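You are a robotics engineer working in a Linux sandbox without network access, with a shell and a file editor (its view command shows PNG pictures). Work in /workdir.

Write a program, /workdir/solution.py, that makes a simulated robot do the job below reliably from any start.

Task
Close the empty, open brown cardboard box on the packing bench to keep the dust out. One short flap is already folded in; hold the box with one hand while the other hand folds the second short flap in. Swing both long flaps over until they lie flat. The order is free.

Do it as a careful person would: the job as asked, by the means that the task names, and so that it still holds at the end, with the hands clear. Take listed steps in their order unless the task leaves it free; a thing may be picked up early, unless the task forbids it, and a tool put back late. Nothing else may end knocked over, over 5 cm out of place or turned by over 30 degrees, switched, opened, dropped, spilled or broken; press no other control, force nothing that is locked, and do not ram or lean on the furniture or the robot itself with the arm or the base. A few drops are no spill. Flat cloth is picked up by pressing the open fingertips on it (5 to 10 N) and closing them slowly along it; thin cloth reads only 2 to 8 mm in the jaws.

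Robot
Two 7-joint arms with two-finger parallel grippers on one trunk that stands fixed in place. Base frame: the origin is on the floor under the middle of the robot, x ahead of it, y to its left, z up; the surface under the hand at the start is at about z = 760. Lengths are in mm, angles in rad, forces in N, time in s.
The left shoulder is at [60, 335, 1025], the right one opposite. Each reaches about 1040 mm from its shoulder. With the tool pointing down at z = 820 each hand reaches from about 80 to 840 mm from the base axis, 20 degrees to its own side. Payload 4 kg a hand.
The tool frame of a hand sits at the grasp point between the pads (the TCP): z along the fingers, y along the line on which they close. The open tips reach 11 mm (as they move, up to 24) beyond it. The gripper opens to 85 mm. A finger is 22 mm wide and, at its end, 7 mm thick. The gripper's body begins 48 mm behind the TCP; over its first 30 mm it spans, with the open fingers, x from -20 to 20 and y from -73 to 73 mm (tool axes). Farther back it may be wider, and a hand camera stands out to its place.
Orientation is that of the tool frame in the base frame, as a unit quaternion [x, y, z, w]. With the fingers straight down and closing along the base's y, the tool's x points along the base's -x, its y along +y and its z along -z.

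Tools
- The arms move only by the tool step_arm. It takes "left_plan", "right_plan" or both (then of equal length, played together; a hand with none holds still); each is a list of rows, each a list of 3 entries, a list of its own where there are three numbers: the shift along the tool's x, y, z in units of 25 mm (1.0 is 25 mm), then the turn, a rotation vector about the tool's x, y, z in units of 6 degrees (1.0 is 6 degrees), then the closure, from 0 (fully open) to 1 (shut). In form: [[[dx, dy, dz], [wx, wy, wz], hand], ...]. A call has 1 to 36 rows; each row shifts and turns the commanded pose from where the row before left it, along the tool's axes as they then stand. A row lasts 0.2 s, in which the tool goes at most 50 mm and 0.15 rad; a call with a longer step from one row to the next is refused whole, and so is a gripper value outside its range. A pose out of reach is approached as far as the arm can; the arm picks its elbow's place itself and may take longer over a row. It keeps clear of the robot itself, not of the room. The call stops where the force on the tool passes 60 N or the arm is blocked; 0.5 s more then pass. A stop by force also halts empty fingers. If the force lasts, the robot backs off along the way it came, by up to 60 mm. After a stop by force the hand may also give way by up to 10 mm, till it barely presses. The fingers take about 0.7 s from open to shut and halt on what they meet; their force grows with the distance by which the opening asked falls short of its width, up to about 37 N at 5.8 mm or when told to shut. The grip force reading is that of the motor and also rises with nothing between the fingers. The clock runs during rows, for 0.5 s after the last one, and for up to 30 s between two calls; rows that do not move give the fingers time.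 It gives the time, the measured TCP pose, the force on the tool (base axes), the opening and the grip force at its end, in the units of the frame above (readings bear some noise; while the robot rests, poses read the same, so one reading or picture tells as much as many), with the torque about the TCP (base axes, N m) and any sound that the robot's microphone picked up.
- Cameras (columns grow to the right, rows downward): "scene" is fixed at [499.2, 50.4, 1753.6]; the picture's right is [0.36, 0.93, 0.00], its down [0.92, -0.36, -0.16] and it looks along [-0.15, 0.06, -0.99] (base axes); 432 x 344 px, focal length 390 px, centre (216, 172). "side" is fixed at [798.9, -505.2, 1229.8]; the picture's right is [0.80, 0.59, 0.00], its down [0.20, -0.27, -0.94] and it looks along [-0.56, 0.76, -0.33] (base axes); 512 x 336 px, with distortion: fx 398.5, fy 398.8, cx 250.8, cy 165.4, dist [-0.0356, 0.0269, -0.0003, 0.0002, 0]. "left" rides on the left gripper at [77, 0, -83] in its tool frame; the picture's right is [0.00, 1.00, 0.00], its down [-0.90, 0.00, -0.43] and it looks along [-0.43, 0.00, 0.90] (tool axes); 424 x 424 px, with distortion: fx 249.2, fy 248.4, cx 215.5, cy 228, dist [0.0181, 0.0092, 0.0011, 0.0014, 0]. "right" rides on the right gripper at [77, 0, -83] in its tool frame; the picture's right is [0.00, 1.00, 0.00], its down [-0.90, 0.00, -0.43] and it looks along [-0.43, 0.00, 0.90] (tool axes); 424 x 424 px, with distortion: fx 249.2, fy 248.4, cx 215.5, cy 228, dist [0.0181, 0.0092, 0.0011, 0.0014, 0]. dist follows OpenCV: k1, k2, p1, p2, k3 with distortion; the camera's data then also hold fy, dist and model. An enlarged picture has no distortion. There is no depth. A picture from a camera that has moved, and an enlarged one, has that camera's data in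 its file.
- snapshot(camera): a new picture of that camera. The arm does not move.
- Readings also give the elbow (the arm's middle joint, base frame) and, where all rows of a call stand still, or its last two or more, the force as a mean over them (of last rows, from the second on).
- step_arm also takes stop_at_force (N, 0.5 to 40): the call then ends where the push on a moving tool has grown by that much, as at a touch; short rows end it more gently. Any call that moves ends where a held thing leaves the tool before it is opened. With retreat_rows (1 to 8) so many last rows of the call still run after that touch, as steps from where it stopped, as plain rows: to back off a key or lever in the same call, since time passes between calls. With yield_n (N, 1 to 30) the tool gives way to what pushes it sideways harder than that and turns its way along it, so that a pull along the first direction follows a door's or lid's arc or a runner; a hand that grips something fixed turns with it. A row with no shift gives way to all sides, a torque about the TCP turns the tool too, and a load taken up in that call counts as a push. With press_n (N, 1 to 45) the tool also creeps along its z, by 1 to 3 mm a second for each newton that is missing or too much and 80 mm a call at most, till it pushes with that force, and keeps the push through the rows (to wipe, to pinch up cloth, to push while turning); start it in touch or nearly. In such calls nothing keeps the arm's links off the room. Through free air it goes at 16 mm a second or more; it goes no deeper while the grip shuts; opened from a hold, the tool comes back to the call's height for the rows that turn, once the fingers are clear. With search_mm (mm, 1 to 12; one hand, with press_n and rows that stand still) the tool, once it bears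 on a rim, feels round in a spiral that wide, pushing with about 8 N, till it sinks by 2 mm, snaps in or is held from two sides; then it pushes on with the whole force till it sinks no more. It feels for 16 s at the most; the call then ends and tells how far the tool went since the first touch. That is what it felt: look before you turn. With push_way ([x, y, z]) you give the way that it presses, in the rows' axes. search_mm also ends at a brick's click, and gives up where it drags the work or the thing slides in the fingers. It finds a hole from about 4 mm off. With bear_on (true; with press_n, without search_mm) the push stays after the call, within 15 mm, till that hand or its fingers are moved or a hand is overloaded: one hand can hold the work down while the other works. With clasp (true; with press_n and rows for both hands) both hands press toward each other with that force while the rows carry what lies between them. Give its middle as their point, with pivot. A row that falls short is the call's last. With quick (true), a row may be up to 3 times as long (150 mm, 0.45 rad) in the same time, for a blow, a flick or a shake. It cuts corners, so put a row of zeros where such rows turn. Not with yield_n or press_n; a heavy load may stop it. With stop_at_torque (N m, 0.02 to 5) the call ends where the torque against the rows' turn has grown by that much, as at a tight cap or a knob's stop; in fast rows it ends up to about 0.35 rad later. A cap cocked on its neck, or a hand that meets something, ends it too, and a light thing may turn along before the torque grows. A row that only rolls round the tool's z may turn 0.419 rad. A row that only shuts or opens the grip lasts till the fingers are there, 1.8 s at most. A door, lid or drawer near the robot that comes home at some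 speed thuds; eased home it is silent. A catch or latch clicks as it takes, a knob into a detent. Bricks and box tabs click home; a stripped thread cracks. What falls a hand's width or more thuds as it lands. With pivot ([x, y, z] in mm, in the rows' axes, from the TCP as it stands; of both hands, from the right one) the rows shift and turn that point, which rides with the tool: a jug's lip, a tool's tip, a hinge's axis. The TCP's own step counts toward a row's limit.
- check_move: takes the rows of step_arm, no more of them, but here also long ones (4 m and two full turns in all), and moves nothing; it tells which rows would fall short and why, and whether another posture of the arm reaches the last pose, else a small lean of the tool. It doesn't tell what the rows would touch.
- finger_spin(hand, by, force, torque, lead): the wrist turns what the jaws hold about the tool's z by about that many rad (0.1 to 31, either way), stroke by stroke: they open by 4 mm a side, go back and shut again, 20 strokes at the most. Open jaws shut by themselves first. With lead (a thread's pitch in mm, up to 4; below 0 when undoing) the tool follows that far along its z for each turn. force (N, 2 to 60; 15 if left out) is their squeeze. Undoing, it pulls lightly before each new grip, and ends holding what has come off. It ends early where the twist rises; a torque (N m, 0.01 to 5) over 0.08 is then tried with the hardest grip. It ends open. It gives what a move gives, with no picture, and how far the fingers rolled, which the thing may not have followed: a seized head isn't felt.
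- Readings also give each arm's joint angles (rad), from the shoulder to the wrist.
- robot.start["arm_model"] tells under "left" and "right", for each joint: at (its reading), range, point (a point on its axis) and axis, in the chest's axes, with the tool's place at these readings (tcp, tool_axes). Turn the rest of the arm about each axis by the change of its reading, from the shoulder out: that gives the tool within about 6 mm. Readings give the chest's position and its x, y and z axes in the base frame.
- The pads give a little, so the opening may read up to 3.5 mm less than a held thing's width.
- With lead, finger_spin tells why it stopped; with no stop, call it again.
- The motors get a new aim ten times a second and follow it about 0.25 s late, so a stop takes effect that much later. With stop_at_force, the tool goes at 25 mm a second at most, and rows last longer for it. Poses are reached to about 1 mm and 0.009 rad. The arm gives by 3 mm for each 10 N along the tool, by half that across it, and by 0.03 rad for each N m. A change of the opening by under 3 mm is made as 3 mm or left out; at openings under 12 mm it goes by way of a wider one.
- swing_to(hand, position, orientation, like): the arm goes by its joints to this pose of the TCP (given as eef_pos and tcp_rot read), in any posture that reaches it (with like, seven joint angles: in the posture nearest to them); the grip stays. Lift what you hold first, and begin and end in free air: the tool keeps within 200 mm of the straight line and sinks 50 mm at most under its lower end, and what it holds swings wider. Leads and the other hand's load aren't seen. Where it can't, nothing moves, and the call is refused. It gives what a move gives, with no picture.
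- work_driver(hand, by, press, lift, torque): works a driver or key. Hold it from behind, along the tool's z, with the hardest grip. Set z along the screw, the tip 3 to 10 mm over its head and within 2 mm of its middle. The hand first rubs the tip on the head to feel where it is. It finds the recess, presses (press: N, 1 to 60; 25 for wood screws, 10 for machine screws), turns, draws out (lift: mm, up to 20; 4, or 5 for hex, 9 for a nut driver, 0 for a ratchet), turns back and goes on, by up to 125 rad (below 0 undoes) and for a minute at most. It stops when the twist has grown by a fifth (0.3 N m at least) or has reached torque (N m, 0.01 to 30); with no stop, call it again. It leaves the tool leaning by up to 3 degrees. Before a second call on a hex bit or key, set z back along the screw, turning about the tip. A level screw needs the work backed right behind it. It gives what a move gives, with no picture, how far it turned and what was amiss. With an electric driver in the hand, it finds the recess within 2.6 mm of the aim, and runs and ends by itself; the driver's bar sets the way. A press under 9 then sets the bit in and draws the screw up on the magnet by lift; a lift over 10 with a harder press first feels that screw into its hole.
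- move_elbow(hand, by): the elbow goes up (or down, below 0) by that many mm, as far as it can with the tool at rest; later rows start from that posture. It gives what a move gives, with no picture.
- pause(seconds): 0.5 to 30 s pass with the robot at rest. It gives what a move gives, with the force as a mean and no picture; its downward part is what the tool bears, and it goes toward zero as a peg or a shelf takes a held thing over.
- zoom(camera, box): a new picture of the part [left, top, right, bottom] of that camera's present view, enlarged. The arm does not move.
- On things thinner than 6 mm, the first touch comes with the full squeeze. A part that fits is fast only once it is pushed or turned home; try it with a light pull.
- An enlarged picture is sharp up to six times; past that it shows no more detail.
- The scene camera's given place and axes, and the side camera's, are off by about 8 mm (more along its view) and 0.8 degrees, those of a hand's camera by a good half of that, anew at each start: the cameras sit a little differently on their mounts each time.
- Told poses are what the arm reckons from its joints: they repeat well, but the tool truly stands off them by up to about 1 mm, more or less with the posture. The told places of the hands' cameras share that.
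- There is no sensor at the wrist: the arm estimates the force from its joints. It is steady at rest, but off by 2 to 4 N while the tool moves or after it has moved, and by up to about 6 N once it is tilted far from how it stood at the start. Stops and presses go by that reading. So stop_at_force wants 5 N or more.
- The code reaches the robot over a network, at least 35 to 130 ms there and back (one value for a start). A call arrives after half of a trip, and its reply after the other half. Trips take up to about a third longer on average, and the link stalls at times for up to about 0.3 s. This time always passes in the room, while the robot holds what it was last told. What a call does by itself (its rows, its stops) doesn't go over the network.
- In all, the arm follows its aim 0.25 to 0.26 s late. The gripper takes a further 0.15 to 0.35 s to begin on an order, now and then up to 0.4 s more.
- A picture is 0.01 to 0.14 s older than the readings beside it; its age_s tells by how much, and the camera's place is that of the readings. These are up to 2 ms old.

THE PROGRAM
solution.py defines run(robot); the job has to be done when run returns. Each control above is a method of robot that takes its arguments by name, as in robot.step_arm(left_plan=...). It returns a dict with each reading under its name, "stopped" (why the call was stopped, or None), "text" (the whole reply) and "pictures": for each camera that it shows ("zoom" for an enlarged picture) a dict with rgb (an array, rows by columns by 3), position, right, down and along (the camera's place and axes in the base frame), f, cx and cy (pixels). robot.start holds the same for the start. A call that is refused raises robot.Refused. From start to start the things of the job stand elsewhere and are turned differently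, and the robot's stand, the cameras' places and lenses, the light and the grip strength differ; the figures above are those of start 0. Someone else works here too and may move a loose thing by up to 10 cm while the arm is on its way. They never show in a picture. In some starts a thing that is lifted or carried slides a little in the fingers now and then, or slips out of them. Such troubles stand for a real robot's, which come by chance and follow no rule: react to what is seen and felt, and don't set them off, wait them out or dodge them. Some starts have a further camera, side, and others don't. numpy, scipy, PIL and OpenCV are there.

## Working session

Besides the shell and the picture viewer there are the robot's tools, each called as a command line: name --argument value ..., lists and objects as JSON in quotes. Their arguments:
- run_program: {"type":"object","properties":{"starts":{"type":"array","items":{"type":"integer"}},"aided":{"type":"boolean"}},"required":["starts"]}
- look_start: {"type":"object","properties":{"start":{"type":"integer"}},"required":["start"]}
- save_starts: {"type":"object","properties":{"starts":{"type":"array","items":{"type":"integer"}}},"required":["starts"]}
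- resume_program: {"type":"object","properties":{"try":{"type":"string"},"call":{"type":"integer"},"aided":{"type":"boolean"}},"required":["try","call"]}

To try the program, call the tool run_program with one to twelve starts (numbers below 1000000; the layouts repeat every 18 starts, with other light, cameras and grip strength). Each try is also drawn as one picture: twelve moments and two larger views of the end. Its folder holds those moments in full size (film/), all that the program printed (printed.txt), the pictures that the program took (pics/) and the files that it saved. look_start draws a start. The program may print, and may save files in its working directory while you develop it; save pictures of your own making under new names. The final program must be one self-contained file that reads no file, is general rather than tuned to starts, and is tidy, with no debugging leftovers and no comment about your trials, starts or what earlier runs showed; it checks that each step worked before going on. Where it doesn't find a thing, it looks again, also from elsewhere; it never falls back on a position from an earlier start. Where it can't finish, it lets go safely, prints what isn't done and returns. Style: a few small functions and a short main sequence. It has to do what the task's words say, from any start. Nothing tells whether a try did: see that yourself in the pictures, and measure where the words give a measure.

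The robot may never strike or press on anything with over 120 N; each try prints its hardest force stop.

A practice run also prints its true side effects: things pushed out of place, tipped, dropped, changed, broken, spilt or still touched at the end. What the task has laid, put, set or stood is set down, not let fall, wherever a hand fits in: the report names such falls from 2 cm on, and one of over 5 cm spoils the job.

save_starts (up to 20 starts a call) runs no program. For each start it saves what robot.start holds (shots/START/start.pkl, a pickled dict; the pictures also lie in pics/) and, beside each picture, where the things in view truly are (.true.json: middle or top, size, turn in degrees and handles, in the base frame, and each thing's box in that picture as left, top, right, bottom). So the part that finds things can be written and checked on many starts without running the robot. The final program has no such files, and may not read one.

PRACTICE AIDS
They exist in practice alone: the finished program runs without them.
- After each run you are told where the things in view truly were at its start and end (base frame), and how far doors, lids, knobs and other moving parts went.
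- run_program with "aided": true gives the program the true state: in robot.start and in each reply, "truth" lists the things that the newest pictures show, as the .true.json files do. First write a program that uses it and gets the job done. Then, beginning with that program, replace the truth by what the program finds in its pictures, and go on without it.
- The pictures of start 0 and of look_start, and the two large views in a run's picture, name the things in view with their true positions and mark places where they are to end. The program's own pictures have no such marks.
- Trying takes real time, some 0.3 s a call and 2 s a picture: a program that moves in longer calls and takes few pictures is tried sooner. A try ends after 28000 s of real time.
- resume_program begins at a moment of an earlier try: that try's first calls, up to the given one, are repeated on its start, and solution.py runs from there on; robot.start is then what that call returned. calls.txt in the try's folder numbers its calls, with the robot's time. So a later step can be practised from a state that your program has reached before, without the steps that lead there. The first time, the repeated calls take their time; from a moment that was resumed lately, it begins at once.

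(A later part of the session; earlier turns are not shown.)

run_program --starts '[19,20,21,22,24,17,25]' --aided true

```text
start 19: the program ran to its end; ended at 123 s after 77 calls; force stops 0; side effects: none; picture: runs/009_start19/film.png
truly, at the start (base frame, mm): master carton middle [525.0, 129.0, 823.0], turned -85.0 degrees; left flap of the master carton middle [513.0, 265.0, 924.0], turned to 108.0 degrees (shut 0.0, open 108.0); front flap of the master carton middle [429.0, 120.0, 927.0], turned to 108.0 degrees (shut 0.0, open 108.0); back flap of the master carton middle [621.0, 138.0, 927.0], turned to 108.0 degrees (shut 0.0, open 108.0); right flap of the master carton middle [532.0, 47.0, 885.0], turned to -0.0 degrees (shut 0.0, open 108.0); scrap of tape middle [608.0, 523.0, 760.0], turned -65.0 degrees
truly, at the end (base frame, mm): master carton middle [525.0, 133.0, 823.0], turned -85.0 degrees; left flap of the master carton middle [518.0, 215.0, 885.0], turned to -0.0 degrees (shut 0.0, open 108.0); front flap of the master carton middle [483.0, 129.0, 888.0], turned to -0.0 degrees (shut 0.0, open 108.0); back flap of the master carton middle [568.0, 136.0, 888.0], turned to -0.0 degrees (shut 0.0, open 108.0); right flap of the master carton middle [533.0, 50.0, 885.0], turned to -0.0 degrees (shut 0.0, open 108.0); right dust flap middle [721.0, -232.0, 894.0], turned to 90.0 degrees (shut 0.0, open 90.0); tuck flap middle [753.0, -288.0, 952.0], turned to 12.0 degrees (shut 90.0, open 0.0)
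truly, parts that move: left flap of the master carton turns from 0 (shut) to 108 (open) degrees: 108 at the start, -0 to 108 on the way, -0 at the end; front flap of the master carton turns from 0 (shut) to 108 (open) degrees: 108 at the start, -0 to 108.1 on the way, -0 at the end; back flap of the master carton turns from 0 (shut) to 108 (open) degrees: 108 at the start, -0 to 108.1 on the way, -0 at the end; right flap of the master carton turns from 0 (shut) to 108 (open) degrees: -0 at the start, -0 to -0 on the way, -0 at the end; tuck flap turns from 90 (shut) to 0 (open) degrees: 12 at the start, 12 to 12 on the way, 12 at the end; right dust flap turns from 0 (shut) to 90 (open) degrees: 90 at the start, 90 to 90 on the way, 90 at the end; right dust flap turns from 0 (shut) to 90 (open) degrees: 90 at the start, 90 to 90 on the way, 90 at the end; tuck flap turns from 90 (shut) to 0 (open) degrees: 12 at the start, 12 to 12 on the way, 12 at the end
SCENARIO survey wrong
The short flap: the box is not where it was.
The front flap: the box is not where it was.
The box is closed.

start 20: the program ran to its end; ended at 127 s after 74 calls; force stops 0; side effects: none; picture: runs/009_start20/film.png
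truly, at the start (base frame, mm): master carton middle [502.0, -6.0, 823.0], turned 13.0 degrees; left flap of the master carton middle [369.0, -36.0, 924.0], turned to 108.0 degrees (shut 0.0, open 108.0); front flap of the master carton middle [523.0, -100.0, 927.0], turned to 108.0 degrees (shut 0.0, open 108.0); back flap of the master carton middle [481.0, 88.0, 927.0], turned to 108.0 degrees (shut 0.0, open 108.0); right flap of the master carton middle [582.0, 12.0, 885.0], turned to -0.0 degrees (shut 0.0, open 108.0); right dust flap middle [771.0, -232.0, 894.0], turned to 90.0 degrees (shut 0.0, open 90.0); tuck flap middle [803.0, -288.0, 952.0], turned to 12.0 degrees (shut 90.0, open 0.0); carton lid middle [805.0, -288.0, 911.0], turned to 90.0 degrees (shut 0.0, open 90.0); left dust flap middle [773.0, -344.0, 894.0], turned to 90.0 degrees (shut 0.0, open 90.0)
truly, at the end (base frame, mm): master carton middle [500.0, -6.0, 823.0], turned 13.0 degrees; left flap of the master carton middle [420.0, -25.0, 885.0], turned to -0.0 degrees (shut 0.0, open 108.0); front flap of the master carton middle [510.0, -48.0, 888.0], turned to -0.0 degrees (shut 0.0, open 108.0); back flap of the master carton middle [491.0, 35.0, 888.0], turned to -0.0 degrees (shut 0.0, open 108.0); right flap of the master carton middle [581.0, 12.0, 885.0], turned to -0.0 degrees (shut 0.0, open 108.0)
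truly, parts that move: left flap of the master carton turns from 0 (shut) to 108 (open) degrees: 108 at the start, -0 to 108.1 on the way, -0 at the end; front flap of the master carton turns from 0 (shut) to 108 (open) degrees: 108 at the start, -0 to 108.1 on the way, -0 at the end; back flap of the master carton turns from 0 (shut) to 108 (open) degrees: 108 at the start, -0 to 108.1 on the way, -0 at the end; right flap of the master carton turns from 0 (shut) to 108 (open) degrees: -0 at the start, -0 to -0 on the way, -0 at the end; right dust flap turns from 0 (shut) to 90 (open) degrees: 90 at the start, 90 to 90 on the way, 90 at the end; tuck flap turns from 90 (shut) to 0 (open) degrees: 12 at the start, 12 to 12 on the way, 12 at the end; carton lid turns from 0 (shut) to 90 (open) degrees: 90 at the start, 90 to 90 on the way, 90 at the end; left dust flap turns from 0 (shut) to 90 (open) degrees: 90 at the start, 90 to 90 on the way, 90 at the end
SCENARIO hold lands outside/in
The short flap: the holding hand did not land on the folded flap.
The box is closed.

start 21: the program ran to its end; ended at 244 s after 151 calls; force stops 0; side effects: none; picture: runs/009_start21/film.png
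truly, at the start (base frame, mm): master carton middle [537.0, -83.0, 823.0], turned 33.0 degrees; left flap of the master carton middle [423.0, -157.0, 924.0], turned to 108.0 degrees (shut 0.0, open 108.0); front flap of the master carton middle [589.0, -164.0, 927.0], turned to 108.0 degrees (shut 0.0, open 108.0); back flap of the master carton middle [485.0, -2.0, 927.0], turned to 108.0 degrees (shut 0.0, open 108.0); right flap of the master carton middle [606.0, -38.0, 885.0], turned to -0.0 degrees (shut 0.0, open 108.0)
truly, at the end (base frame, mm): master carton middle [536.0, -85.0, 823.0], turned 33.0 degrees; left flap of the master carton middle [466.0, -129.0, 885.0], turned to -0.0 degrees (shut 0.0, open 108.0); front flap of the master carton middle [588.0, -166.0, 927.0], turned to 108.1 degrees (shut 0.0, open 108.0); back flap of the master carton middle [468.0, 20.0, 885.0], turned to 184.4 degrees (shut 0.0, open 108.0); right flap of the master carton middle [605.0, -40.0, 885.0], turned to -0.0 degrees (shut 0.0, open 108.0); tuck flap middle [803.0, -338.0, 952.0], turned to 12.0 degrees (shut 90.0, open 0.0); right dust flap middle [771.0, -282.0, 894.0], turned to 90.0 degrees (shut 0.0, open 90.0)
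truly, parts that move: left flap of the master carton turns from 0 (shut) to 108 (open) degrees: 108 at the start, -0 to 108.1 on the way, -0 at the end; front flap of the master carton turns from 0 (shut) to 108 (open) degrees: 108 at the start, 108 to 108.1 on the way, 108.1 at the end; back flap of the master carton turns from 0 (shut) to 108 (open) degrees: 108 at the start, 108 to 184.4 on the way, 184.4 at the end; right flap of the master carton turns from 0 (shut) to 108 (open) degrees: -0 at the start, -0 to -0 on the way, -0 at the end; right dust flap turns from 0 (shut) to 90 (open) degrees: 90 at the start, 90 to 90 on the way, 90 at the end; right dust flap turns from 0 (shut) to 90 (open) degrees: 90 at the start, 90 to 90 on the way, 90 at the end; tuck flap turns from 90 (shut) to 0 (open) degrees: 12 at the start, 12 to 12 on the way, 12 at the end; carton lid turns from 0 (shut) to 90 (open) degrees: 90 at the start, 90 to 90 on the way, 90 at the end
SCENARIO hold lands on long flap
The short flap: the box is not where it was.
The back flap: the flap did not go flat.
The back flap: the flap did not go flat.
The back flap: the flap did not go flat.
The back flap: the flap did not go flat.
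The back flap: the flap did not go flat.
The back flap: the flap did not go flat.
The back flap: the flap did not go flat.
Not done: these flaps are not known to be flat: back, front.

start 22: the program ran to its end; ended at 143 s after 85 calls; force stops 0; side effects: none; picture: runs/009_start22/film.png
truly, at the start (base frame, mm): master carton middle [459.0, 106.0, 823.0], turned 116.0 degrees; left flap of the master carton middle [518.0, -17.0, 924.0], turned to 108.0 degrees (shut 0.0, open 108.0); front flap of the master carton middle [546.0, 148.0, 927.0], turned to 108.0 degrees (shut 0.0, open 108.0); back flap of the master carton middle [372.0, 64.0, 927.0], turned to 108.0 degrees (shut 0.0, open 108.0); right flap of the master carton middle [423.0, 180.0, 885.0], turned to -0.0 degrees (shut 0.0, open 108.0); right dust flap middle [721.0, -182.0, 894.0], turned to 90.0 degrees (shut 0.0, open 90.0); tuck flap middle [753.0, -238.0, 952.0], turned to 12.0 degrees (shut 90.0, open 0.0); carton lid middle [755.0, -238.0, 911.0], turned to 90.0 degrees (shut 0.0, open 90.0); left dust flap middle [723.0, -294.0, 894.0], turned to 90.0 degrees (shut 0.0, open 90.0); right dust flap middle [795.0, -175.0, 894.0], turned to 90.0 degrees (shut 0.0, open 90.0); volume knob middle [654.0, -367.0, 850.0], turned to 60.0 degrees (shut 0.0, open 120.0); scrap of tape middle [683.0, 23.0, 760.0], turned -48.0 degrees; speaker carton middle [720.0, -238.0, 819.0], turned 91.0 degrees; tuck flap middle [829.0, -230.0, 952.0], turned to 12.0 degrees (shut 90.0, open 0.0); carton lid middle [830.0, -230.0, 911.0], turned to 90.0 degrees (shut 0.0, open 90.0); power key middle [657.0, -394.0, 846.0], slid to -0.0 (shut 0.0, open 2.0)
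truly, at the end (base frame, mm): master carton middle [467.0, 90.0, 823.0], turned 116.0 degrees; left flap of the master carton middle [503.0, 16.0, 885.0], turned to -0.0 degrees (shut 0.0, open 108.0); front flap of the master carton middle [505.0, 109.0, 888.0], turned to -0.0 degrees (shut 0.0, open 108.0); back flap of the master carton middle [429.0, 72.0, 888.0], turned to -0.0 degrees (shut 0.0, open 108.0); right flap of the master carton middle [431.0, 164.0, 885.0], turned to -0.0 degrees (shut 0.0, open 108.0)
truly, parts that move: left flap of the master carton turns from 0 (shut) to 108 (open) degrees: 108 at the start, -0 to 116 on the way, -0 at the end; front flap of the master carton turns from 0 (shut) to 108 (open) degrees: 108 at the start, -0 to 108.2 on the way, -0 at the end; back flap of the master carton turns from 0 (shut) to 108 (open) degrees: 108 at the start, -0 to 108.1 on the way, -0 at the end; right flap of the master carton turns from 0 (shut) to 108 (open) degrees: -0 at the start, -0 to -0 on the way, -0 at the end; right dust flap turns from 0 (shut) to 90 (open) degrees: 90 at the start, 90 to 90 on the way, 90 at the end; tuck flap turns from 90 (shut) to 0 (open) degrees: 12 at the start, 12 to 12 on the way, 12 at the end; carton lid turns from 0 (shut) to 90 (open) degrees: 90 at the start, 90 to 90 on the way, 90 at the end; left dust flap turns from 0 (shut) to 90 (open) degrees: 90 at the start, 90 to 90 on the way, 90 at the end
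SCENARIO short stroke comes down on the flap
The short flap: something is in the fingers' way.
The box is closed.

start 24: the program ran to its end; ended at 156 s after 87 calls; force stops 0; side effects: none; picture: runs/009_start24/film.png
truly, at the start (base frame, mm): master carton middle [414.0, -44.0, 823.0], turned -118.0 degrees; left flap of the master carton middle [478.0, 76.0, 924.0], turned to 108.0 degrees (shut 0.0, open 108.0); front flap of the master carton middle [329.0, 1.0, 927.0], turned to 108.0 degrees (shut 0.0, open 108.0); back flap of the master carton middle [499.0, -89.0, 927.0], turned to 108.0 degrees (shut 0.0, open 108.0); right flap of the master carton middle [375.0, -117.0, 885.0], turned to -0.0 degrees (shut 0.0, open 108.0); right dust flap middle [721.0, -282.0, 894.0], turned to 90.0 degrees (shut 0.0, open 90.0); tuck flap middle [753.0, -338.0, 952.0], turned to 12.0 degrees (shut 90.0, open 0.0); carton lid middle [755.0, -338.0, 911.0], turned to 90.0 degrees (shut 0.0, open 90.0); left dust flap middle [723.0, -394.0, 894.0], turned to 90.0 degrees (shut 0.0, open 90.0); right dust flap middle [795.0, -275.0, 894.0], turned to 90.0 degrees (shut 0.0, open 90.0); speaker carton middle [720.0, -338.0, 819.0], turned 91.0 degrees; power key middle [657.0, -494.0, 846.0], slid to -0.0 (shut 0.0, open 2.0)
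truly, at the end (base frame, mm): master carton middle [418.0, -37.0, 823.0], turned -118.0 degrees; left flap of the master carton middle [457.0, 36.0, 885.0], turned to -0.0 degrees (shut 0.0, open 108.0); front flap of the master carton middle [381.0, -17.0, 888.0], turned to -0.0 degrees (shut 0.0, open 108.0); back flap of the master carton middle [456.0, -57.0, 888.0], turned to -0.0 degrees (shut 0.0, open 108.0); right flap of the master carton middle [380.0, -110.0, 885.0], turned to -0.0 degrees (shut 0.0, open 108.0)
truly, parts that move: left flap of the master carton turns from 0 (shut) to 108 (open) degrees: 108 at the start, -0 to 108 on the way, -0 at the end; front flap of the master carton turns from 0 (shut) to 108 (open) degrees: 108 at the start, -0 to 108.1 on the way, -0 at the end; back flap of the master carton turns from 0 (shut) to 108 (open) degrees: 108 at the start, -0 to 108.1 on the way, -0 at the end; right flap of the master carton turns from 0 (shut) to 108 (open) degrees: -0 at the start, -0 to -0 on the way, -0 at the end; right dust flap turns from 0 (shut) to 90 (open) degrees: 90 at the start, 90 to 90 on the way, 90 at the end; tuck flap turns from 90 (shut) to 0 (open) degrees: 12 at the start, 12 to 12 on the way, 12 at the end; carton lid turns from 0 (shut) to 90 (open) degrees: 90 at the start, 90 to 90 on the way, 90 at the end; left dust flap turns from 0 (shut) to 90 (open) degrees: 90 at the start, 90 to 90 on the way, 90 at the end
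SCENARIO long stroke wrong
The front flap: the flap did not go flat.
The box is closed.

start 17: the program ran to its end; ended at 242 s after 139 calls; force stops 0; side effects: master carton was pushed out of place; picture: runs/009_start17/film.png
truly, at the start (base frame, mm): master carton middle [538.0, 22.0, 823.0], turned -8.0 degrees; left flap of the master carton middle [403.0, 41.0, 924.0], turned to 108.0 degrees (shut 0.0, open 108.0); front flap of the master carton middle [524.0, -73.0, 927.0], turned to 108.0 degrees (shut 0.0, open 108.0); back flap of the master carton middle [552.0, 117.0, 927.0], turned to 108.0 degrees (shut 0.0, open 108.0); right flap of the master carton middle [620.0, 10.0, 885.0], turned to -0.0 degrees (shut 0.0, open 108.0)
truly, at the end (base frame, mm): master carton middle [613.0, -33.0, 823.0], turned -23.0 degrees; left flap of the master carton middle [488.0, 20.0, 924.0], turned to 108.2 degrees (shut 0.0, open 108.0); front flap of the master carton middle [575.0, -122.0, 927.0], turned to 108.2 degrees (shut 0.0, open 108.0); back flap of the master carton middle [651.0, 55.0, 927.0], turned to 108.2 degrees (shut 0.0, open 108.0); right flap of the master carton middle [689.0, -66.0, 885.0], turned to -0.0 degrees (shut 0.0, open 108.0)
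truly, parts that move: left flap of the master carton turns from 0 (shut) to 108 (open) degrees: 108 at the start, 108 to 108.2 on the way, 108.2 at the end; front flap of the master carton turns from 0 (shut) to 108 (open) degrees: 108 at the start, 108 to 108.2 on the way, 108.2 at the end; back flap of the master carton turns from 0 (shut) to 108 (open) degrees: 108 at the start, 108 to 108.2 on the way, 108.2 at the end; right flap of the master carton turns from 0 (shut) to 108 (open) degrees: -0 at the start, -0 to -0 on the way, -0 at the end; right dust flap turns from 0 (shut) to 90 (open) degrees: 90 at the start, 90 to 90 on the way, 90 at the end; carton lid turns from 0 (shut) to 90 (open) degrees: 90 at the start, 90 to 90 on the way, 90 at the end; left dust flap turns from 0 (shut) to 90 (open) degrees: 90 at the start, 90 to 90 on the way, 90 at the end; right dust flap turns from 0 (shut) to 90 (open) degrees: 90 at the start, 90 to 90 on the way, 90 at the end
SCENARIO press only
The short flap: the box is not held.
The short flap: the box is not held.
The short flap: the box is not held.
The short flap: the box is not held.
The short flap: the box is not held.
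The short flap: the box is not held.
The short flap: the box is not held.
The short flap: the box is not held.
The short flap: the box is not held.
Not done: these flaps are not known to be flat: short, front, back.

start 25: the program ran to its end; ended at 28 s after 20 calls; force stops 0; side effects: none; picture: runs/009_start25/film.png
truly, at the start (base frame, mm): master carton middle [479.0, 91.0, 823.0], turned -88.0 degrees; left flap of the master carton middle [474.0, 227.0, 924.0], turned to 108.0 degrees (shut 0.0, open 108.0); front flap of the master carton middle [383.0, 87.0, 927.0], turned to 108.0 degrees (shut 0.0, open 108.0); back flap of the master carton middle [575.0, 95.0, 927.0], turned to 108.0 degrees (shut 0.0, open 108.0); right flap of the master carton middle [482.0, 8.0, 885.0], turned to -0.0 degrees (shut 0.0, open 108.0)
truly, at the end (base frame, mm): master carton middle [479.0, 91.0, 823.0], turned -88.0 degrees; left flap of the master carton middle [474.0, 227.0, 924.0], turned to 108.0 degrees (shut 0.0, open 108.0); front flap of the master carton middle [383.0, 87.0, 927.0], turned to 108.0 degrees (shut 0.0, open 108.0); back flap of the master carton middle [575.0, 95.0, 927.0], turned to 108.0 degrees (shut 0.0, open 108.0); right flap of the master carton middle [482.0, 8.0, 885.0], turned to -0.0 degrees (shut 0.0, open 108.0)
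truly, parts that move: left flap of the master carton turns from 0 (shut) to 108 (open) degrees: 108 at the start, 108 to 108 on the way, 108 at the end; front flap of the master carton turns from 0 (shut) to 108 (open) degrees: 108 at the start, 108 to 108 on the way, 108 at the end; back flap of the master carton turns from 0 (shut) to 108 (open) degrees: 108 at the start, 108 to 108 on the way, 108 at the end; right flap of the master carton turns from 0 (shut) to 108 (open) degrees: -0 at the start, -0 to -0 on the way, -0 at the end; right dust flap turns from 0 (shut) to 90 (open) degrees: 90 at the start, 90 to 90 on the way, 90 at the end; left dust flap turns from 0 (shut) to 90 (open) degrees: 90 at the start, 90 to 90 on the way, 90 at the end; volume knob turns from 0 (shut) to 120 (open) degrees: 60 at the start, 60 to 60 on the way, 60 at the end; power key slides from 0 (shut) to 2 (open) mm: -0 at the start, -0 to -0 on the way, -0 at the end
SCENARIO never seen
Stopped: the box is not to be seen.
Not done: these flaps are not known to be flat: short, front, back.
```

```bash
cd /workdir; cat dev/final.py
```

```text
"""Close the open cardboard box on the packing bench.

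The box is found by fitting its card edges to the pictures of both hand cameras and the scene
camera. One hand holds it by its closed end while the other folds the short flap in; then the
long flaps are swung over. Every fold is checked by feel and by sight.

Box frame: origin in the middle of the rim, x toward the flap that is already folded in.
"""
from dataclasses import dataclass, replace

import cv2
import numpy as np
from scipy.spatial.transform import Rotation as Rot

UP = np.array([0.0, 0.0, 1.0])
HANDS = ("left", "right")
CAMERAS = HANDS + ("scene",)
SIDE = {"left": 1.0, "right": -1.0}
HAND_CAMERA = np.array([77.0, 0.0, -83.0])
WRIST_BACK = 309.0
EASY_REACH = 695.0

BENCH_Z = 760.0
HALF_LENGTH, HEIGHT, CARD, FLAP_DEPTH = 125.0, 126.5, 3.0, 82.0
# Each flap: the way it folds, its hinge's distance from the middle and height over the rim, half its span.
FLAPS = {"folded": ((-1, 0), 123.5, -1.5, 81.0), "short": ((1, 0), 123.5, -1.5, 81.0),
         "front": ((0, 1), 83.5, 1.5, 123.0), "back": ((0, -1), 83.5, 1.5, 123.0)}
SHORT_FLAPS, LONG_FLAPS = ("folded", "short"), ("front", "back")
WIDE_OPEN, LOOKS_FLAT = np.radians(108), np.radians(25)

LOOKOUTS = ((500, 0), (500, 220), (500, -220), (700, 0), (350, 0))
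CLEAR_HEIGHT = 125.0
HOLD_OPENING, HOLD_GAP, HOLD_FORCE = 66.0, 9.0, 16.0
# Outward tilt and sideways lean of the holding hand, best first. Without tilt it only presses down.
HOLD_POSTURES = np.radians([(20, 0), (16, 0), (16, 10), (14, 18), (12, 25), (12, 32), (0, 20), (-15, 20), (-30, 20)])
MOST_FOLDS = 9


class Trouble(Exception):
    """A step did not work."""


def wrap(angle):
    return (angle + np.pi) % (2 * np.pi) - np.pi


def unit(v):
    return v / np.maximum(np.linalg.norm(v, axis=-1, keepdims=True), 1e-9)


# ---------------------------------------------------------------- the box

@dataclass
class Box:
    centre: np.ndarray
    yaw: float
    angles: dict

    def way(self, x, y):
        c, s = np.cos(self.yaw), np.sin(self.yaw)
        return np.array([c * x - s * y, s * x + c * y, 0.0])

    def with_flap(self, flap, angle):
        return replace(self, angles={**self.angles, flap: angle})

    def hinge(self, flap):
        """The middle of a flap's hinge, the way into the box and the way along the hinge."""
        (x, y), distance, rise, _ = FLAPS[flap]
        return self.centre - self.way(x, y) * distance + UP * rise, self.way(x, y), self.way(y, -x)

    def panels(self):
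        """The four flaps, then the four walls, each as a corner and two sides."""
        flaps, walls = [], []
        for flap, (_, _, _, span) in FLAPS.items():
            middle, inward, along = self.hinge(flap)
            outreach = inward * np.cos(self.angles[flap]) + UP * np.sin(self.angles[flap])
            flaps.append((middle - along * span, along * 2 * span, outreach * FLAP_DEPTH))
            walls.append((middle - along * (span + 2), along * 2 * (span + 2), -UP * HEIGHT))
        return np.array(flaps + walls)

    def edge_points(self, spacing=10.0, outline_only=False):
        """Points on the card's edges and the edges' directions; the outline is the flaps' hinges and lips."""
        panels = self.panels()
        edges = [edge for o, u, v in panels[:4] for edge in ((o, u), (o + v, u))]
        if not outline_only:
            edges += [edge for o, u, v in panels[:4] for edge in ((o, v), (o + u, v))]
            edges += [edge for o, u, v in panels[4:] for edge in ((o, v), (o + v, u))]
        points, ways = [], []
        for start, run in edges:
            count = int(np.linalg.norm(run) / spacing)
            points.append(start + np.outer((np.arange(count) + 0.5) / count, run))
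            ways.append(np.tile(unit(run), (count, 1)))
        return np.vstack(points), np.vstack(ways)

    def hides(self, points, eye):
        panels = self.panels()
        corners, sides = panels[:, 0], panels[:, 1:]
        normals, rays = np.cross(sides[:, 0], sides[:, 1]), unit(eye - points)
        ahead = ((corners * normals).sum(1) - points @ normals.T) / (rays @ normals.T + 1e-9)
        hits = points[:, None] + ahead[..., None] * rays[:, None] - corners
        within = np.abs(np.einsum("npk,psk->nps", hits, sides) / (sides ** 2).sum(2) - 0.5) < 0.5
        return ((ahead > 0.8 * CARD) & within.all(2)).any(1)


# ---------------------------------------------------------------- seeing

@dataclass
class View:
    eye: np.ndarray
    axes: np.ndarray
    lens: tuple
    slopes: np.ndarray
    mount_doubt: np.ndarray

    def project(self, points):
        fx, fy, cx, cy, k1, k2 = self.lens
        q = (points - self.eye) @ self.axes
        q = q[..., :2] / np.maximum(q[..., 2:], 1.0)
        r2 = np.minimum((q ** 2).sum(-1, keepdims=True), 2.0)
        return q * (1 + k1 * r2 + k2 * r2 ** 2) * (fx, fy) + (cx, cy)

    def nudged(self, amounts):
        by = amounts * self.mount_doubt
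        return replace(self, eye=self.eye + self.axes @ by[:3], axes=self.axes @ cv2.Rodrigues(by[3:])[0])

    def edginess(self, pixels, tangents):
        """From 0 to 1: how clearly an edge runs through each pixel in the given direction."""
        slopes = cv2.remap(self.slopes, pixels.astype(np.float32), None, cv2.INTER_LINEAR)
        x, y = np.split(unit(tangents), 2, axis=-1)
        across = ((slopes[..., :2] * y - slopes[..., 2:] * x) ** 2).sum(-1)
        along = ((slopes[..., :2] * x + slopes[..., 2:] * y) ** 2).sum(-1)
        return across / (across + 6 * along + 0.02 ** 2)

    def scan(self, box, offsets):
        """The box's edge points in sight, a 1 mm step across each in pixels, and the edginess at these offsets."""
        points, ways = box.edge_points()
        pixels = self.project(points)
        framed = ((pixels > 3) & (pixels < np.array(self.slopes.shape[1::-1]) - 4)).all(1)
        tangents = unit(self.project(points + ways) - pixels)
        steps = tangents[:, ::-1] * (1, -1) * self.lens[0] / np.linalg.norm(points - self.eye, axis=1, keepdims=True)
        strength = self.edginess(pixels[:, None] + offsets[:, None] * steps[:, None], tangents[:, None])
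        seen = framed & ~box.hides(points, self.eye)
        return points[seen], steps[seen], strength[seen]


def make_view(picture, on_hand):
    """Slopes of log brightness and warmth, which no colour cast changes; a hand's fingers are cut off."""
    rgb = picture["rgb"][:int(picture["cy"] + 0.11 * picture["f"])] if on_hand else picture["rgb"]
    logs = np.log(cv2.GaussianBlur(rgb.astype(np.float32), (0, 0), 0.8) + 30)
    channels = np.dstack([logs.mean(2), logs[..., 0] - logs[..., 2]])
    slopes = np.dstack([cv2.Sobel(channels, -1, 1, 0), cv2.Sobel(channels, -1, 0, 1)]) / 8
    lens = (picture["f"], picture.get("fy", picture["f"]), picture["cx"], picture["cy"], *picture.get("dist", (0, 0))[:2])
    axes = np.column_stack([picture[name] for name in ("right", "down", "along")])
    doubt = np.array([4, 4, 12, 0.008, 0.008, 0.008]) * (0.55 if on_hand else 1.0)
    return View(np.array(picture["position"], float), axes, lens, slopes, doubt)


def support(box, views):
    """For each edge point in sight, how well the pictures bear it out."""
    return np.concatenate([view.scan(box, np.linspace(-2.25, 2.25, 7))[2].max(1) for view in views])


def agreement(box, views):
    return (support(box, views) - 0.5).sum()


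def level_edge_maps(views, grid, height, directions):
    """The edginess of all views together on a level plane, one map for each direction."""
    plane = np.dstack([grid, np.full(grid.shape[:2], height)])
    maps = np.zeros((len(directions), *grid.shape[:2]), np.float32)
    for view in views:
        pixels = view.project(plane)
        dx, dy = view.project(plane + (1, 0, 0)) - pixels, view.project(plane + (0, 1, 0)) - pixels
        for total, a in zip(maps, directions):
            total += cv2.dilate(view.edginess(pixels, dx * np.cos(a) + dy * np.sin(a)), np.ones((3, 3)))
    return [cv2.GaussianBlur(total, (0, 0), 1.0) for total in maps]


def likely_boxes(like, views, count=4, cell=4.0, margin=48):
    """Slide and turn the box's outline over all the bench in reach; the best few places."""
    grid = np.mgrid[80:1000:cell, -580:580:cell].transpose(1, 2, 0)
    middles = grid[margin:-margin, margin:-margin]
    points, ways = replace(like, centre=np.zeros(3), yaw=0.0).edge_points(16.0, outline_only=True)
    levels = np.round(points[:, 2], -1)
    directions, yaws = np.radians(np.arange(0, 180, 15)), np.radians(np.arange(0, 360, 3))
    maps = {level: level_edge_maps(views, grid, like.centre[2] + level, directions) for level in set(levels)}
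    scores = np.zeros((len(yaws), *middles.shape[:2]), np.float32)
    for score, turn in zip(scores, Rot.from_rotvec(np.outer(yaws, UP))):
        cells = np.round(turn.apply(points) / cell).astype(int) + margin
        for (i, j, _), (x, y, _), level in zip(cells, turn.apply(ways), levels):
            edges = maps[level][round(np.arctan2(y, x) / directions[1]) % len(directions)]
            score += edges[i:i + score.shape[0], j:j + score.shape[1]]
    boxes = []
    for _ in range(count):
        k, i, j = np.unravel_index(scores.argmax(), scores.shape)
        boxes.append(replace(like, centre=np.append(middles[i, j], like.centre[2]), yaw=yaws[k]))
        scores[np.abs(wrap(yaws - yaws[k])) < 0.3, max(i - 6, 0):i + 7, max(j - 6, 0):j + 7] = 0
    return boxes


def match_edges(box, view, reach):
    """Edge points in the box's frame, the pixels where they show, mm per pixel across the edge, and trust."""
    offsets = np.arange(-reach, reach + 0.1, 0.75)
    points, steps, strength = view.scan(box, offsets)
    pull = strength ** 4 * np.exp(-(offsets / reach) ** 2) + 1e-9
    pull *= np.abs(offsets - offsets[pull.argmax(1)][:, None]) <= 4
    pixels = view.project(points) + (pull @ offsets / pull.sum(1))[:, None] * steps
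    local = (points - box.centre) @ np.column_stack([box.way(1, 0), box.way(0, 1), UP])
    return local, pixels, steps / (steps ** 2 + 1e-9).sum(1, keepdims=True), 0.1 * strength.max(1) ** 2


def refine(box, views):
    """Fit the box's place and turn, and each camera's seat on its mount, to the edges in the pictures."""
    def unpack(x):
        moved = replace(box, centre=box.centre + np.append(100 * x[:2], 0), yaw=box.yaw + x[2])
        return moved, [view.nudged(amounts) for view, amounts in zip(views, x[3:].reshape(-1, 6))]

    def misses(x, matches):
        moved, nudged = unpack(x)
        frame = np.array([moved.way(1, 0), moved.way(0, 1), UP])
        return np.concatenate([((view.project(local @ frame + moved.centre) - pixels) * scale).sum(1)
                               for view, (local, pixels, scale, _) in zip(nudged, matches)])

    x = np.zeros(3 + 6 * len(views))
    for reach in (21, 15, 12, 9, 6, 4.5, 4.5):
        moved, nudged = unpack(x)
        matches = [match_edges(moved, view, reach) for view in nudged]
        trust, miss = np.concatenate([match[3] for match in matches]), misses(x, matches)
        slope = np.column_stack([(misses(x + 1e-3 * d, matches) - miss) / 1e-3 for d in np.eye(len(x))])
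        step = np.zeros_like(x)
        for _ in range(6):
            weighted = slope.T * trust / (1 + ((miss + slope @ step) / (0.3 * reach)) ** 2)
            step = -np.linalg.solve(weighted @ slope + np.eye(len(x)), weighted @ miss + x)
        x = x + step
    return unpack(x)


def measure_flaps(box, views):
    """The box with the flap angles that suit the pictures best; covered short flaps are left as they are."""
    for flap in LONG_FLAPS + SHORT_FLAPS:
        if flap in LONG_FLAPS or min(box.angles[cover] for cover in LONG_FLAPS) > np.pi / 3:
            trials = [box.with_flap(flap, angle) for angle in np.linspace(0, WIDE_OPEN, 37)]
            box = max(trials, key=lambda trial: agreement(trial, views))
    return box


def locate(expected, views, known=True):
    """The box that suits the views best, and the corrected views. A known box keeps its ends."""
    guesses = likely_boxes(expected, views)
    if known:
        guesses = [expected] + [guess for guess in guesses if np.cos(guess.yaw - expected.yaw) > 0]
    return max((refine(guess, views) for guess in guesses), key=lambda fit: agreement(*fit))


def plainly_seen(box, views):
    """Judged by the hand cameras alone, since the arms may block the scene camera's view."""
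    from_hands = support(box, views[:len(HANDS)])
    return len(from_hands) > 100 and from_hands.mean() > 0.67


# ---------------------------------------------------------------- moving

def shoulder(hand):
    return np.array([60.0, 335.0 * SIDE[hand], 1025.0])


def bearing(hand, point):
    x, y, _ = point - shoulder(hand)
    return np.arctan2(y, x)


def easy_heading(hand, point, options):
    """Of these headings for the hand's camera side, the one that twists the wrist least."""
    straight = bearing(hand, point)
    return straight + min((wrap(option - straight) for option in options), key=abs)


def attitude(lean, heading):
    """Fingers down with the camera side toward the heading, then leaned by a rotation vector."""
    return Rot.from_rotvec(lean) * Rot.from_euler("z", heading) * Rot.from_euler("x", np.pi)


def lean_and_heading(turn):
    fingers = turn.apply(UP)
    lean = unit(np.cross(-UP, fingers)) * np.arccos(np.clip(-fingers[2], -1, 1))
    x, y, _ = (Rot.from_rotvec(-lean) * turn).apply([1, 0, 0])
    return lean, np.arctan2(y, x)


def in_easy_reach(hand, place, turn):
    return np.linalg.norm(place - turn.apply(UP) * WRIST_BACK - shoulder(hand)) < EASY_REACH


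def tip_reach(opening):
    """How far the fingertips stand beyond the TCP; they swing on an arc as the jaws move."""
    return 57.15 * np.sqrt(1 - (opening / 114.3 - 0.094) ** 2) - 32.9


class Rig:
    """The robot, moved along paths of poses (place, turn) in the base frame."""

    def __init__(self, robot):
        self.robot = robot
        self.readings = dict(robot.start)
        self.opening = {hand: 0.0 for hand in HANDS}

    def pose(self, hand):
        return np.array(self.readings[hand + "_eef_pos"], float), Rot.from_quat(self.readings[hand + "_tcp_rot"])

    def push(self, hand):
        return self.readings[hand + "_wrist_force"][2]

    def views(self):
        return [make_view(self.robot.snapshot(camera=name)["pictures"][name], name in HANDS) for name in CAMERAS]

    def line(self, hand, goal, step=40.0):
        """A straight path to the goal, turning the way round that keeps the wrist within its range."""
        (start, turn), (end, end_turn) = self.pose(hand), goal
        (lean, heading), (end_lean, end_heading) = lean_and_heading(turn), lean_and_heading(end_turn)
        wound = bearing(hand, start) - SIDE[hand] * self.readings[hand + "_joint angles"][6]
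        heading = wound + wrap(heading - wound)
        swing, tip = easy_heading(hand, end, [end_heading]) - heading, end_lean - lean
        count = int(max(np.linalg.norm(end - start) / step, (abs(swing) + np.linalg.norm(tip)) / 0.14)) + 1
        return [(start + t * (end - start), attitude(lean + t * tip, heading + t * swing))
                for t in np.arange(1, count + 1) / count]

    def rows(self, hand, path):
        return [[(turn.inv().apply(end - start) / 25).tolist(),
                 ((turn.inv() * end_turn).as_rotvec() / np.radians(6)).tolist(), 1 - self.opening[hand] / 85]
                for (start, turn), (end, end_turn) in zip([self.pose(hand)] + path, path)]

    def can_follow(self, hand, path):
        return "fall short" not in self.robot.check_move(**{hand + "_plan": self.rows(hand, path)})["text"]

    def follow(self, paths, **options):
        """Play the hands' paths together; gives why that was stopped, or None."""
        count = max(map(len, paths.values()))
        plans = {hand + "_plan": self.rows(hand, path + path[-1:] * (count - len(path))) for hand, path in paths.items()}
        for i in range(0, count, 36):
            self.readings.update(self.robot.step_arm(**{name: rows[i:i + 36] for name, rows in plans.items()}, **options))
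            if self.readings["stopped"]:
                break
        return self.readings["stopped"]

    def raise_elbows(self):
        for hand in HANDS:
            self.readings.update(self.robot.move_elbow(hand=hand, by=150))

    def travel(self, goals):
        """Go to these poses through free air; raised elbows let the arms pass each other."""
        for _ in range(3):
            if self.follow({hand: self.line(hand, goal) for hand, goal in goals.items()}):
                break
            if all(np.linalg.norm(self.pose(hand)[0] - goal[0]) < 10 for hand, goal in goals.items()):
                return
            self.raise_elbows()
        raise Trouble("an arm did not get to its place")

    def press_down(self, hand, force, **options):
        place, turn = self.pose(hand)
        return self.follow({hand: [(place, turn)] * 9}, press_n=force, push_way=turn.inv().apply(-UP).tolist(), **options)


# ---------------------------------------------------------------- planning

def watch_pose(hand, target):
    """High on the hand's own side, with the target in the part of the picture that the fingers leave free."""
    eye = np.array([min(target[0] - 30, 520), target[1] + SIDE[hand] * 280, target[2] + 405])
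    ahead = unit(target - eye)
    forward = unit(np.array([1.0, 0, 0]) - ahead * ahead[0])
    turn = Rot.from_matrix(np.column_stack([forward, np.cross(ahead, forward), ahead])) * Rot.from_euler("y", 0.19)
    return eye - turn.apply(HAND_CAMERA), turn


def hold_pose(box, hand):
    """One fingertip on the folded flap, the other just outside the end wall; and whether that one gets under the rim."""
    edge, outward = box.centre + box.way(HALF_LENGTH, 0), box.way(1, 0)
    heading = easy_heading(hand, edge, [box.yaw + np.pi / 2, box.yaw - np.pi / 2])
    camera_side = np.array([np.cos(heading), np.sin(heading), 0])
    for tilt, lean in HOLD_POSTURES:
        turn = Rot.from_rotvec(np.cross(camera_side, UP) * lean) * attitude(box.way(0, tilt), heading)
        jaws = turn.apply([0, HOLD_OPENING, 0])
        jaws *= np.sign(jaws @ outward)
        inner_tip = edge + outward * (HOLD_GAP - jaws @ outward) + UP * 11 * np.sin(lean) + camera_side * (45 * lean - 12)
        place = inner_tip + jaws / 2 - turn.apply(UP) * tip_reach(HOLD_OPENING)
        if in_easy_reach(hand, place, turn):
            return place, turn, tilt > 0
    raise Trouble("the box is out of reach")


def stroke(box, flap, turn):
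    """Poses of the shut fingers: high behind the flap, down beside it, then along its arc till it is flat."""
    middle, inward, along = box.hinge(flap)
    middle = middle + along * 45 * (along @ turn.apply(UP))
    tips = [middle - inward * 58 + UP * height for height in (105, 62)]
    for angle in np.radians([90, 78, 66, 54, 42, 30, 19, 9, 0]):
        outreach, face = inward * np.cos(angle) + UP * np.sin(angle), UP * np.cos(angle) - inward * np.sin(angle)
        corner = turn.apply(np.tanh(8 * turn.inv().apply(face)) * (11, 7, 0))
        tips.append(middle + outreach * 60 + face * CARD / 2 + corner)
    return [(tip - turn.apply(UP) * tip_reach(0), turn) for tip in tips]


def strokes(box, flap, hand):
    """The strokes in reach, best first. The hand leans toward its shoulder, for reach and to give the other room."""
    middle, inward, _ = box.hinge(flap)
    outward = np.arctan2(-inward[1], -inward[0])
    heading = easy_heading(hand, middle, [outward, outward + np.pi / 2, outward - np.pi / 2])
    axis = unit(np.cross(UP, shoulder(hand) - middle))
    leans = np.radians((0, 10, 20, 30, 40) if flap in LONG_FLAPS else (15, 25, 5, 35))
    paths = [stroke(box, flap, attitude(axis * lean, heading)) for lean in leans]
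    paths = [path for path in paths if all(in_easy_reach(hand, *pose) for pose in path)]
    if not paths:
        raise Trouble("the flap is out of reach")
    return paths


def above(box, place):
    return np.append(place[:2], box.centre[2] + CLEAR_HEIGHT)


# ---------------------------------------------------------------- steps

def survey(rig, last=None):
    """Stand back, find the box and measure its flaps; where it doesn't show, look from elsewhere."""
    targets = [np.array([x, y, BENCH_Z + HEIGHT]) for x, y in LOOKOUTS]
    expected = last or Box(targets[0], 0.0, {flap: 0.0 if flap == "folded" else WIDE_OPEN for flap in FLAPS})
    for target in ([last.centre] if last else []) + targets:
        rig.travel({hand: watch_pose(hand, target) for hand in HANDS})
        box, views = locate(expected, rig.views(), known=bool(last))
        box = measure_flaps(box, views)
        if plainly_seen(box, views) and box.angles["folded"] < LOOKS_FLAT:
            return box
    raise Trouble("the box is not to be seen")


def confirm(rig, box):
    """Look again from where the hands are; the box has to be about where it was."""
    seen, views = locate(box, rig.views())
    if not plainly_seen(seen, views) or np.linalg.norm(seen.centre - box.centre) > 25 or np.cos(seen.yaw - box.yaw) < 0.99:
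        raise Trouble("the box is not where it was")
    return seen


def hold(rig, box, hand):
    """Grip the box across the top edge of its closed end and bear down on it; gives the box at its felt height."""
    place, turn, grips = hold_pose(box, hand)
    rig.travel({hand: (above(box, place), turn)})
    descent = rig.line(hand, (place + UP * 12, turn), 15) + [(place + UP * z, turn) for z in range(10, -14, -2)]
    touched = rig.follow({hand: descent}, stop_at_force=8)
    rise = rig.pose(hand)[0][2] - place[2]
    if not touched or abs(rise) > 9:
        raise Trouble("the holding hand did not land on the folded flap")
    if grips:
        grip_edge(rig, hand, place + UP * (rise + 6), turn, box.way(-1, 0))
    else:
        rig.press_down(hand, HOLD_FORCE, bear_on=True)
    check_hold(rig, hand, place[2] + rise)
    return replace(box, centre=box.centre + UP * rise)


def grip_edge(rig, hand, lifted, turn, inward):
    """Bring the outer fingertip against the wall, bear down, and close the jaws in small steps till they bite."""
    rig.follow({hand: [(lifted, turn)] * 2})
    rig.follow({hand: [(lifted + inward * way, turn) for way in np.linspace(0, HOLD_GAP + 5, 6)]})
    rig.press_down(hand, HOLD_FORCE, bear_on=True)
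    for enough in (13, 6, 6, 6, 6):
        rig.opening[hand] -= 3.6
        slipped = rig.press_down(hand, HOLD_FORCE, bear_on=True)
        if not slipped and rig.readings[hand + "_finger_force"] > enough:
            return
    raise Trouble("the jaws found no grip on the box")


def check_hold(rig, hand, height):
    if rig.push(hand) < HOLD_FORCE / 2 or abs(rig.pose(hand)[0][2] - height) > 10:
        raise Trouble("the box is not held")


def fold(rig, box, flap, hand):
    """Swing a flap over with the shut fingertips, press it down and feel that it lies flat."""
    for path in strokes(box, flap, hand):
        flat, turn = path[-1]
        if rig.can_follow(hand, rig.line(hand, path[0]) + path[1:] + [(above(box, flat), turn)]):
            break
    else:
        raise Trouble("the arm has no room for the stroke")
    rig.travel({hand: path[0]})
    for part in (path[1:2], path[2:-1]):
        if rig.follow({hand: rig.line(hand, part[0], 14) + part[1:]}, stop_at_force=15):
            raise Trouble("something is in the fingers' way")
    rig.press_down(hand, 10)
    if rig.push(hand) < 6 or abs(rig.pose(hand)[0][2] - flat[2]) > 5:
        raise Trouble("the flap did not go flat")
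    return box.with_flap(flap, 0.0)


def fold_short_flap(rig, box):
    """Each hand takes the end of the box that lies to its side, as seen from the robot's middle."""
    holder, folder = HANDS if np.cross(box.centre, box.way(1, 0))[2] > 0 else HANDS[::-1]
    place, turn, _ = hold_pose(box, holder)
    rig.opening[holder] = HOLD_OPENING
    rig.travel({holder: (above(box, place), turn), folder: strokes(box, "short", folder)[0][0]})
    rig.raise_elbows()
    box = hold(rig, confirm(rig, box), holder)
    height = rig.pose(holder)[0][2]
    box = fold(rig, confirm(rig, box), "short", folder)
    check_hold(rig, holder, height)
    return box


def fold_long_flap(rig, box, flap):
    middle, inward, _ = box.hinge(flap)
    behind_flap = middle - inward * 400
    hand = "left" if behind_flap[1] > 0 else "right"
    rig.travel({hand: strokes(box, flap, hand)[0][0]})
    return fold(rig, confirm(rig, box), flap, hand)


def withdraw(rig, box):
    """Raise the hands above the flaps, first back along their fingers; the holding hand lets go last."""
    for hand in sorted(HANDS, key=rig.opening.get):
        for _ in range(3):
            place, turn = rig.pose(hand)
            if place[2] > above(box, place)[2] - 20:
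                break
            if rig.opening[hand]:
                rig.opening[hand] = min(rig.readings[hand + "_gripper_width"] + 10, 85.0)
                rig.follow({hand: [(place, turn)] * 4})
            back = place - turn.apply(UP) * 15
            rig.follow({hand: [(point, turn) for point in np.linspace(back, above(box, back), 8)]})
        rig.opening[hand] = 0.0


def try_flap(rig, box, flap):
    """One go at a flap, ending with the hands clear; gives the box as it then looks and whether the flap felt flat."""
    try:
        box = fold_short_flap(rig, box) if flap == "short" else fold_long_flap(rig, box, flap)
        felt_flat = True
    except (Trouble, rig.robot.Refused) as trouble:
        print(f"The {flap} flap: {trouble}.")
        felt_flat = False
    withdraw(rig, box)
    return survey(rig, box), felt_flat


def run(robot):
    rig = Rig(robot)
    to_do = ["short", *LONG_FLAPS]
    try:
        box = survey(rig)
        to_do = order = ["short", *sorted(LONG_FLAPS, key=lambda flap: np.linalg.norm(box.hinge(flap)[0]))]
        for _ in range(MOST_FOLDS):
            box, felt_flat = try_flap(rig, box, to_do[0])
            unfelt = to_do[1:] if felt_flat else to_do
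            to_do = [flap for flap in order if flap in unfelt or box.angles[flap] > LOOKS_FLAT]
            if not to_do:
                print("The box is closed.")
                return
    except (Trouble, robot.Refused) as trouble:
        print(f"Stopped: {trouble}.")
    print(f"Not done: these flaps are not known to be flat: {', '.join(to_do)}.")
```

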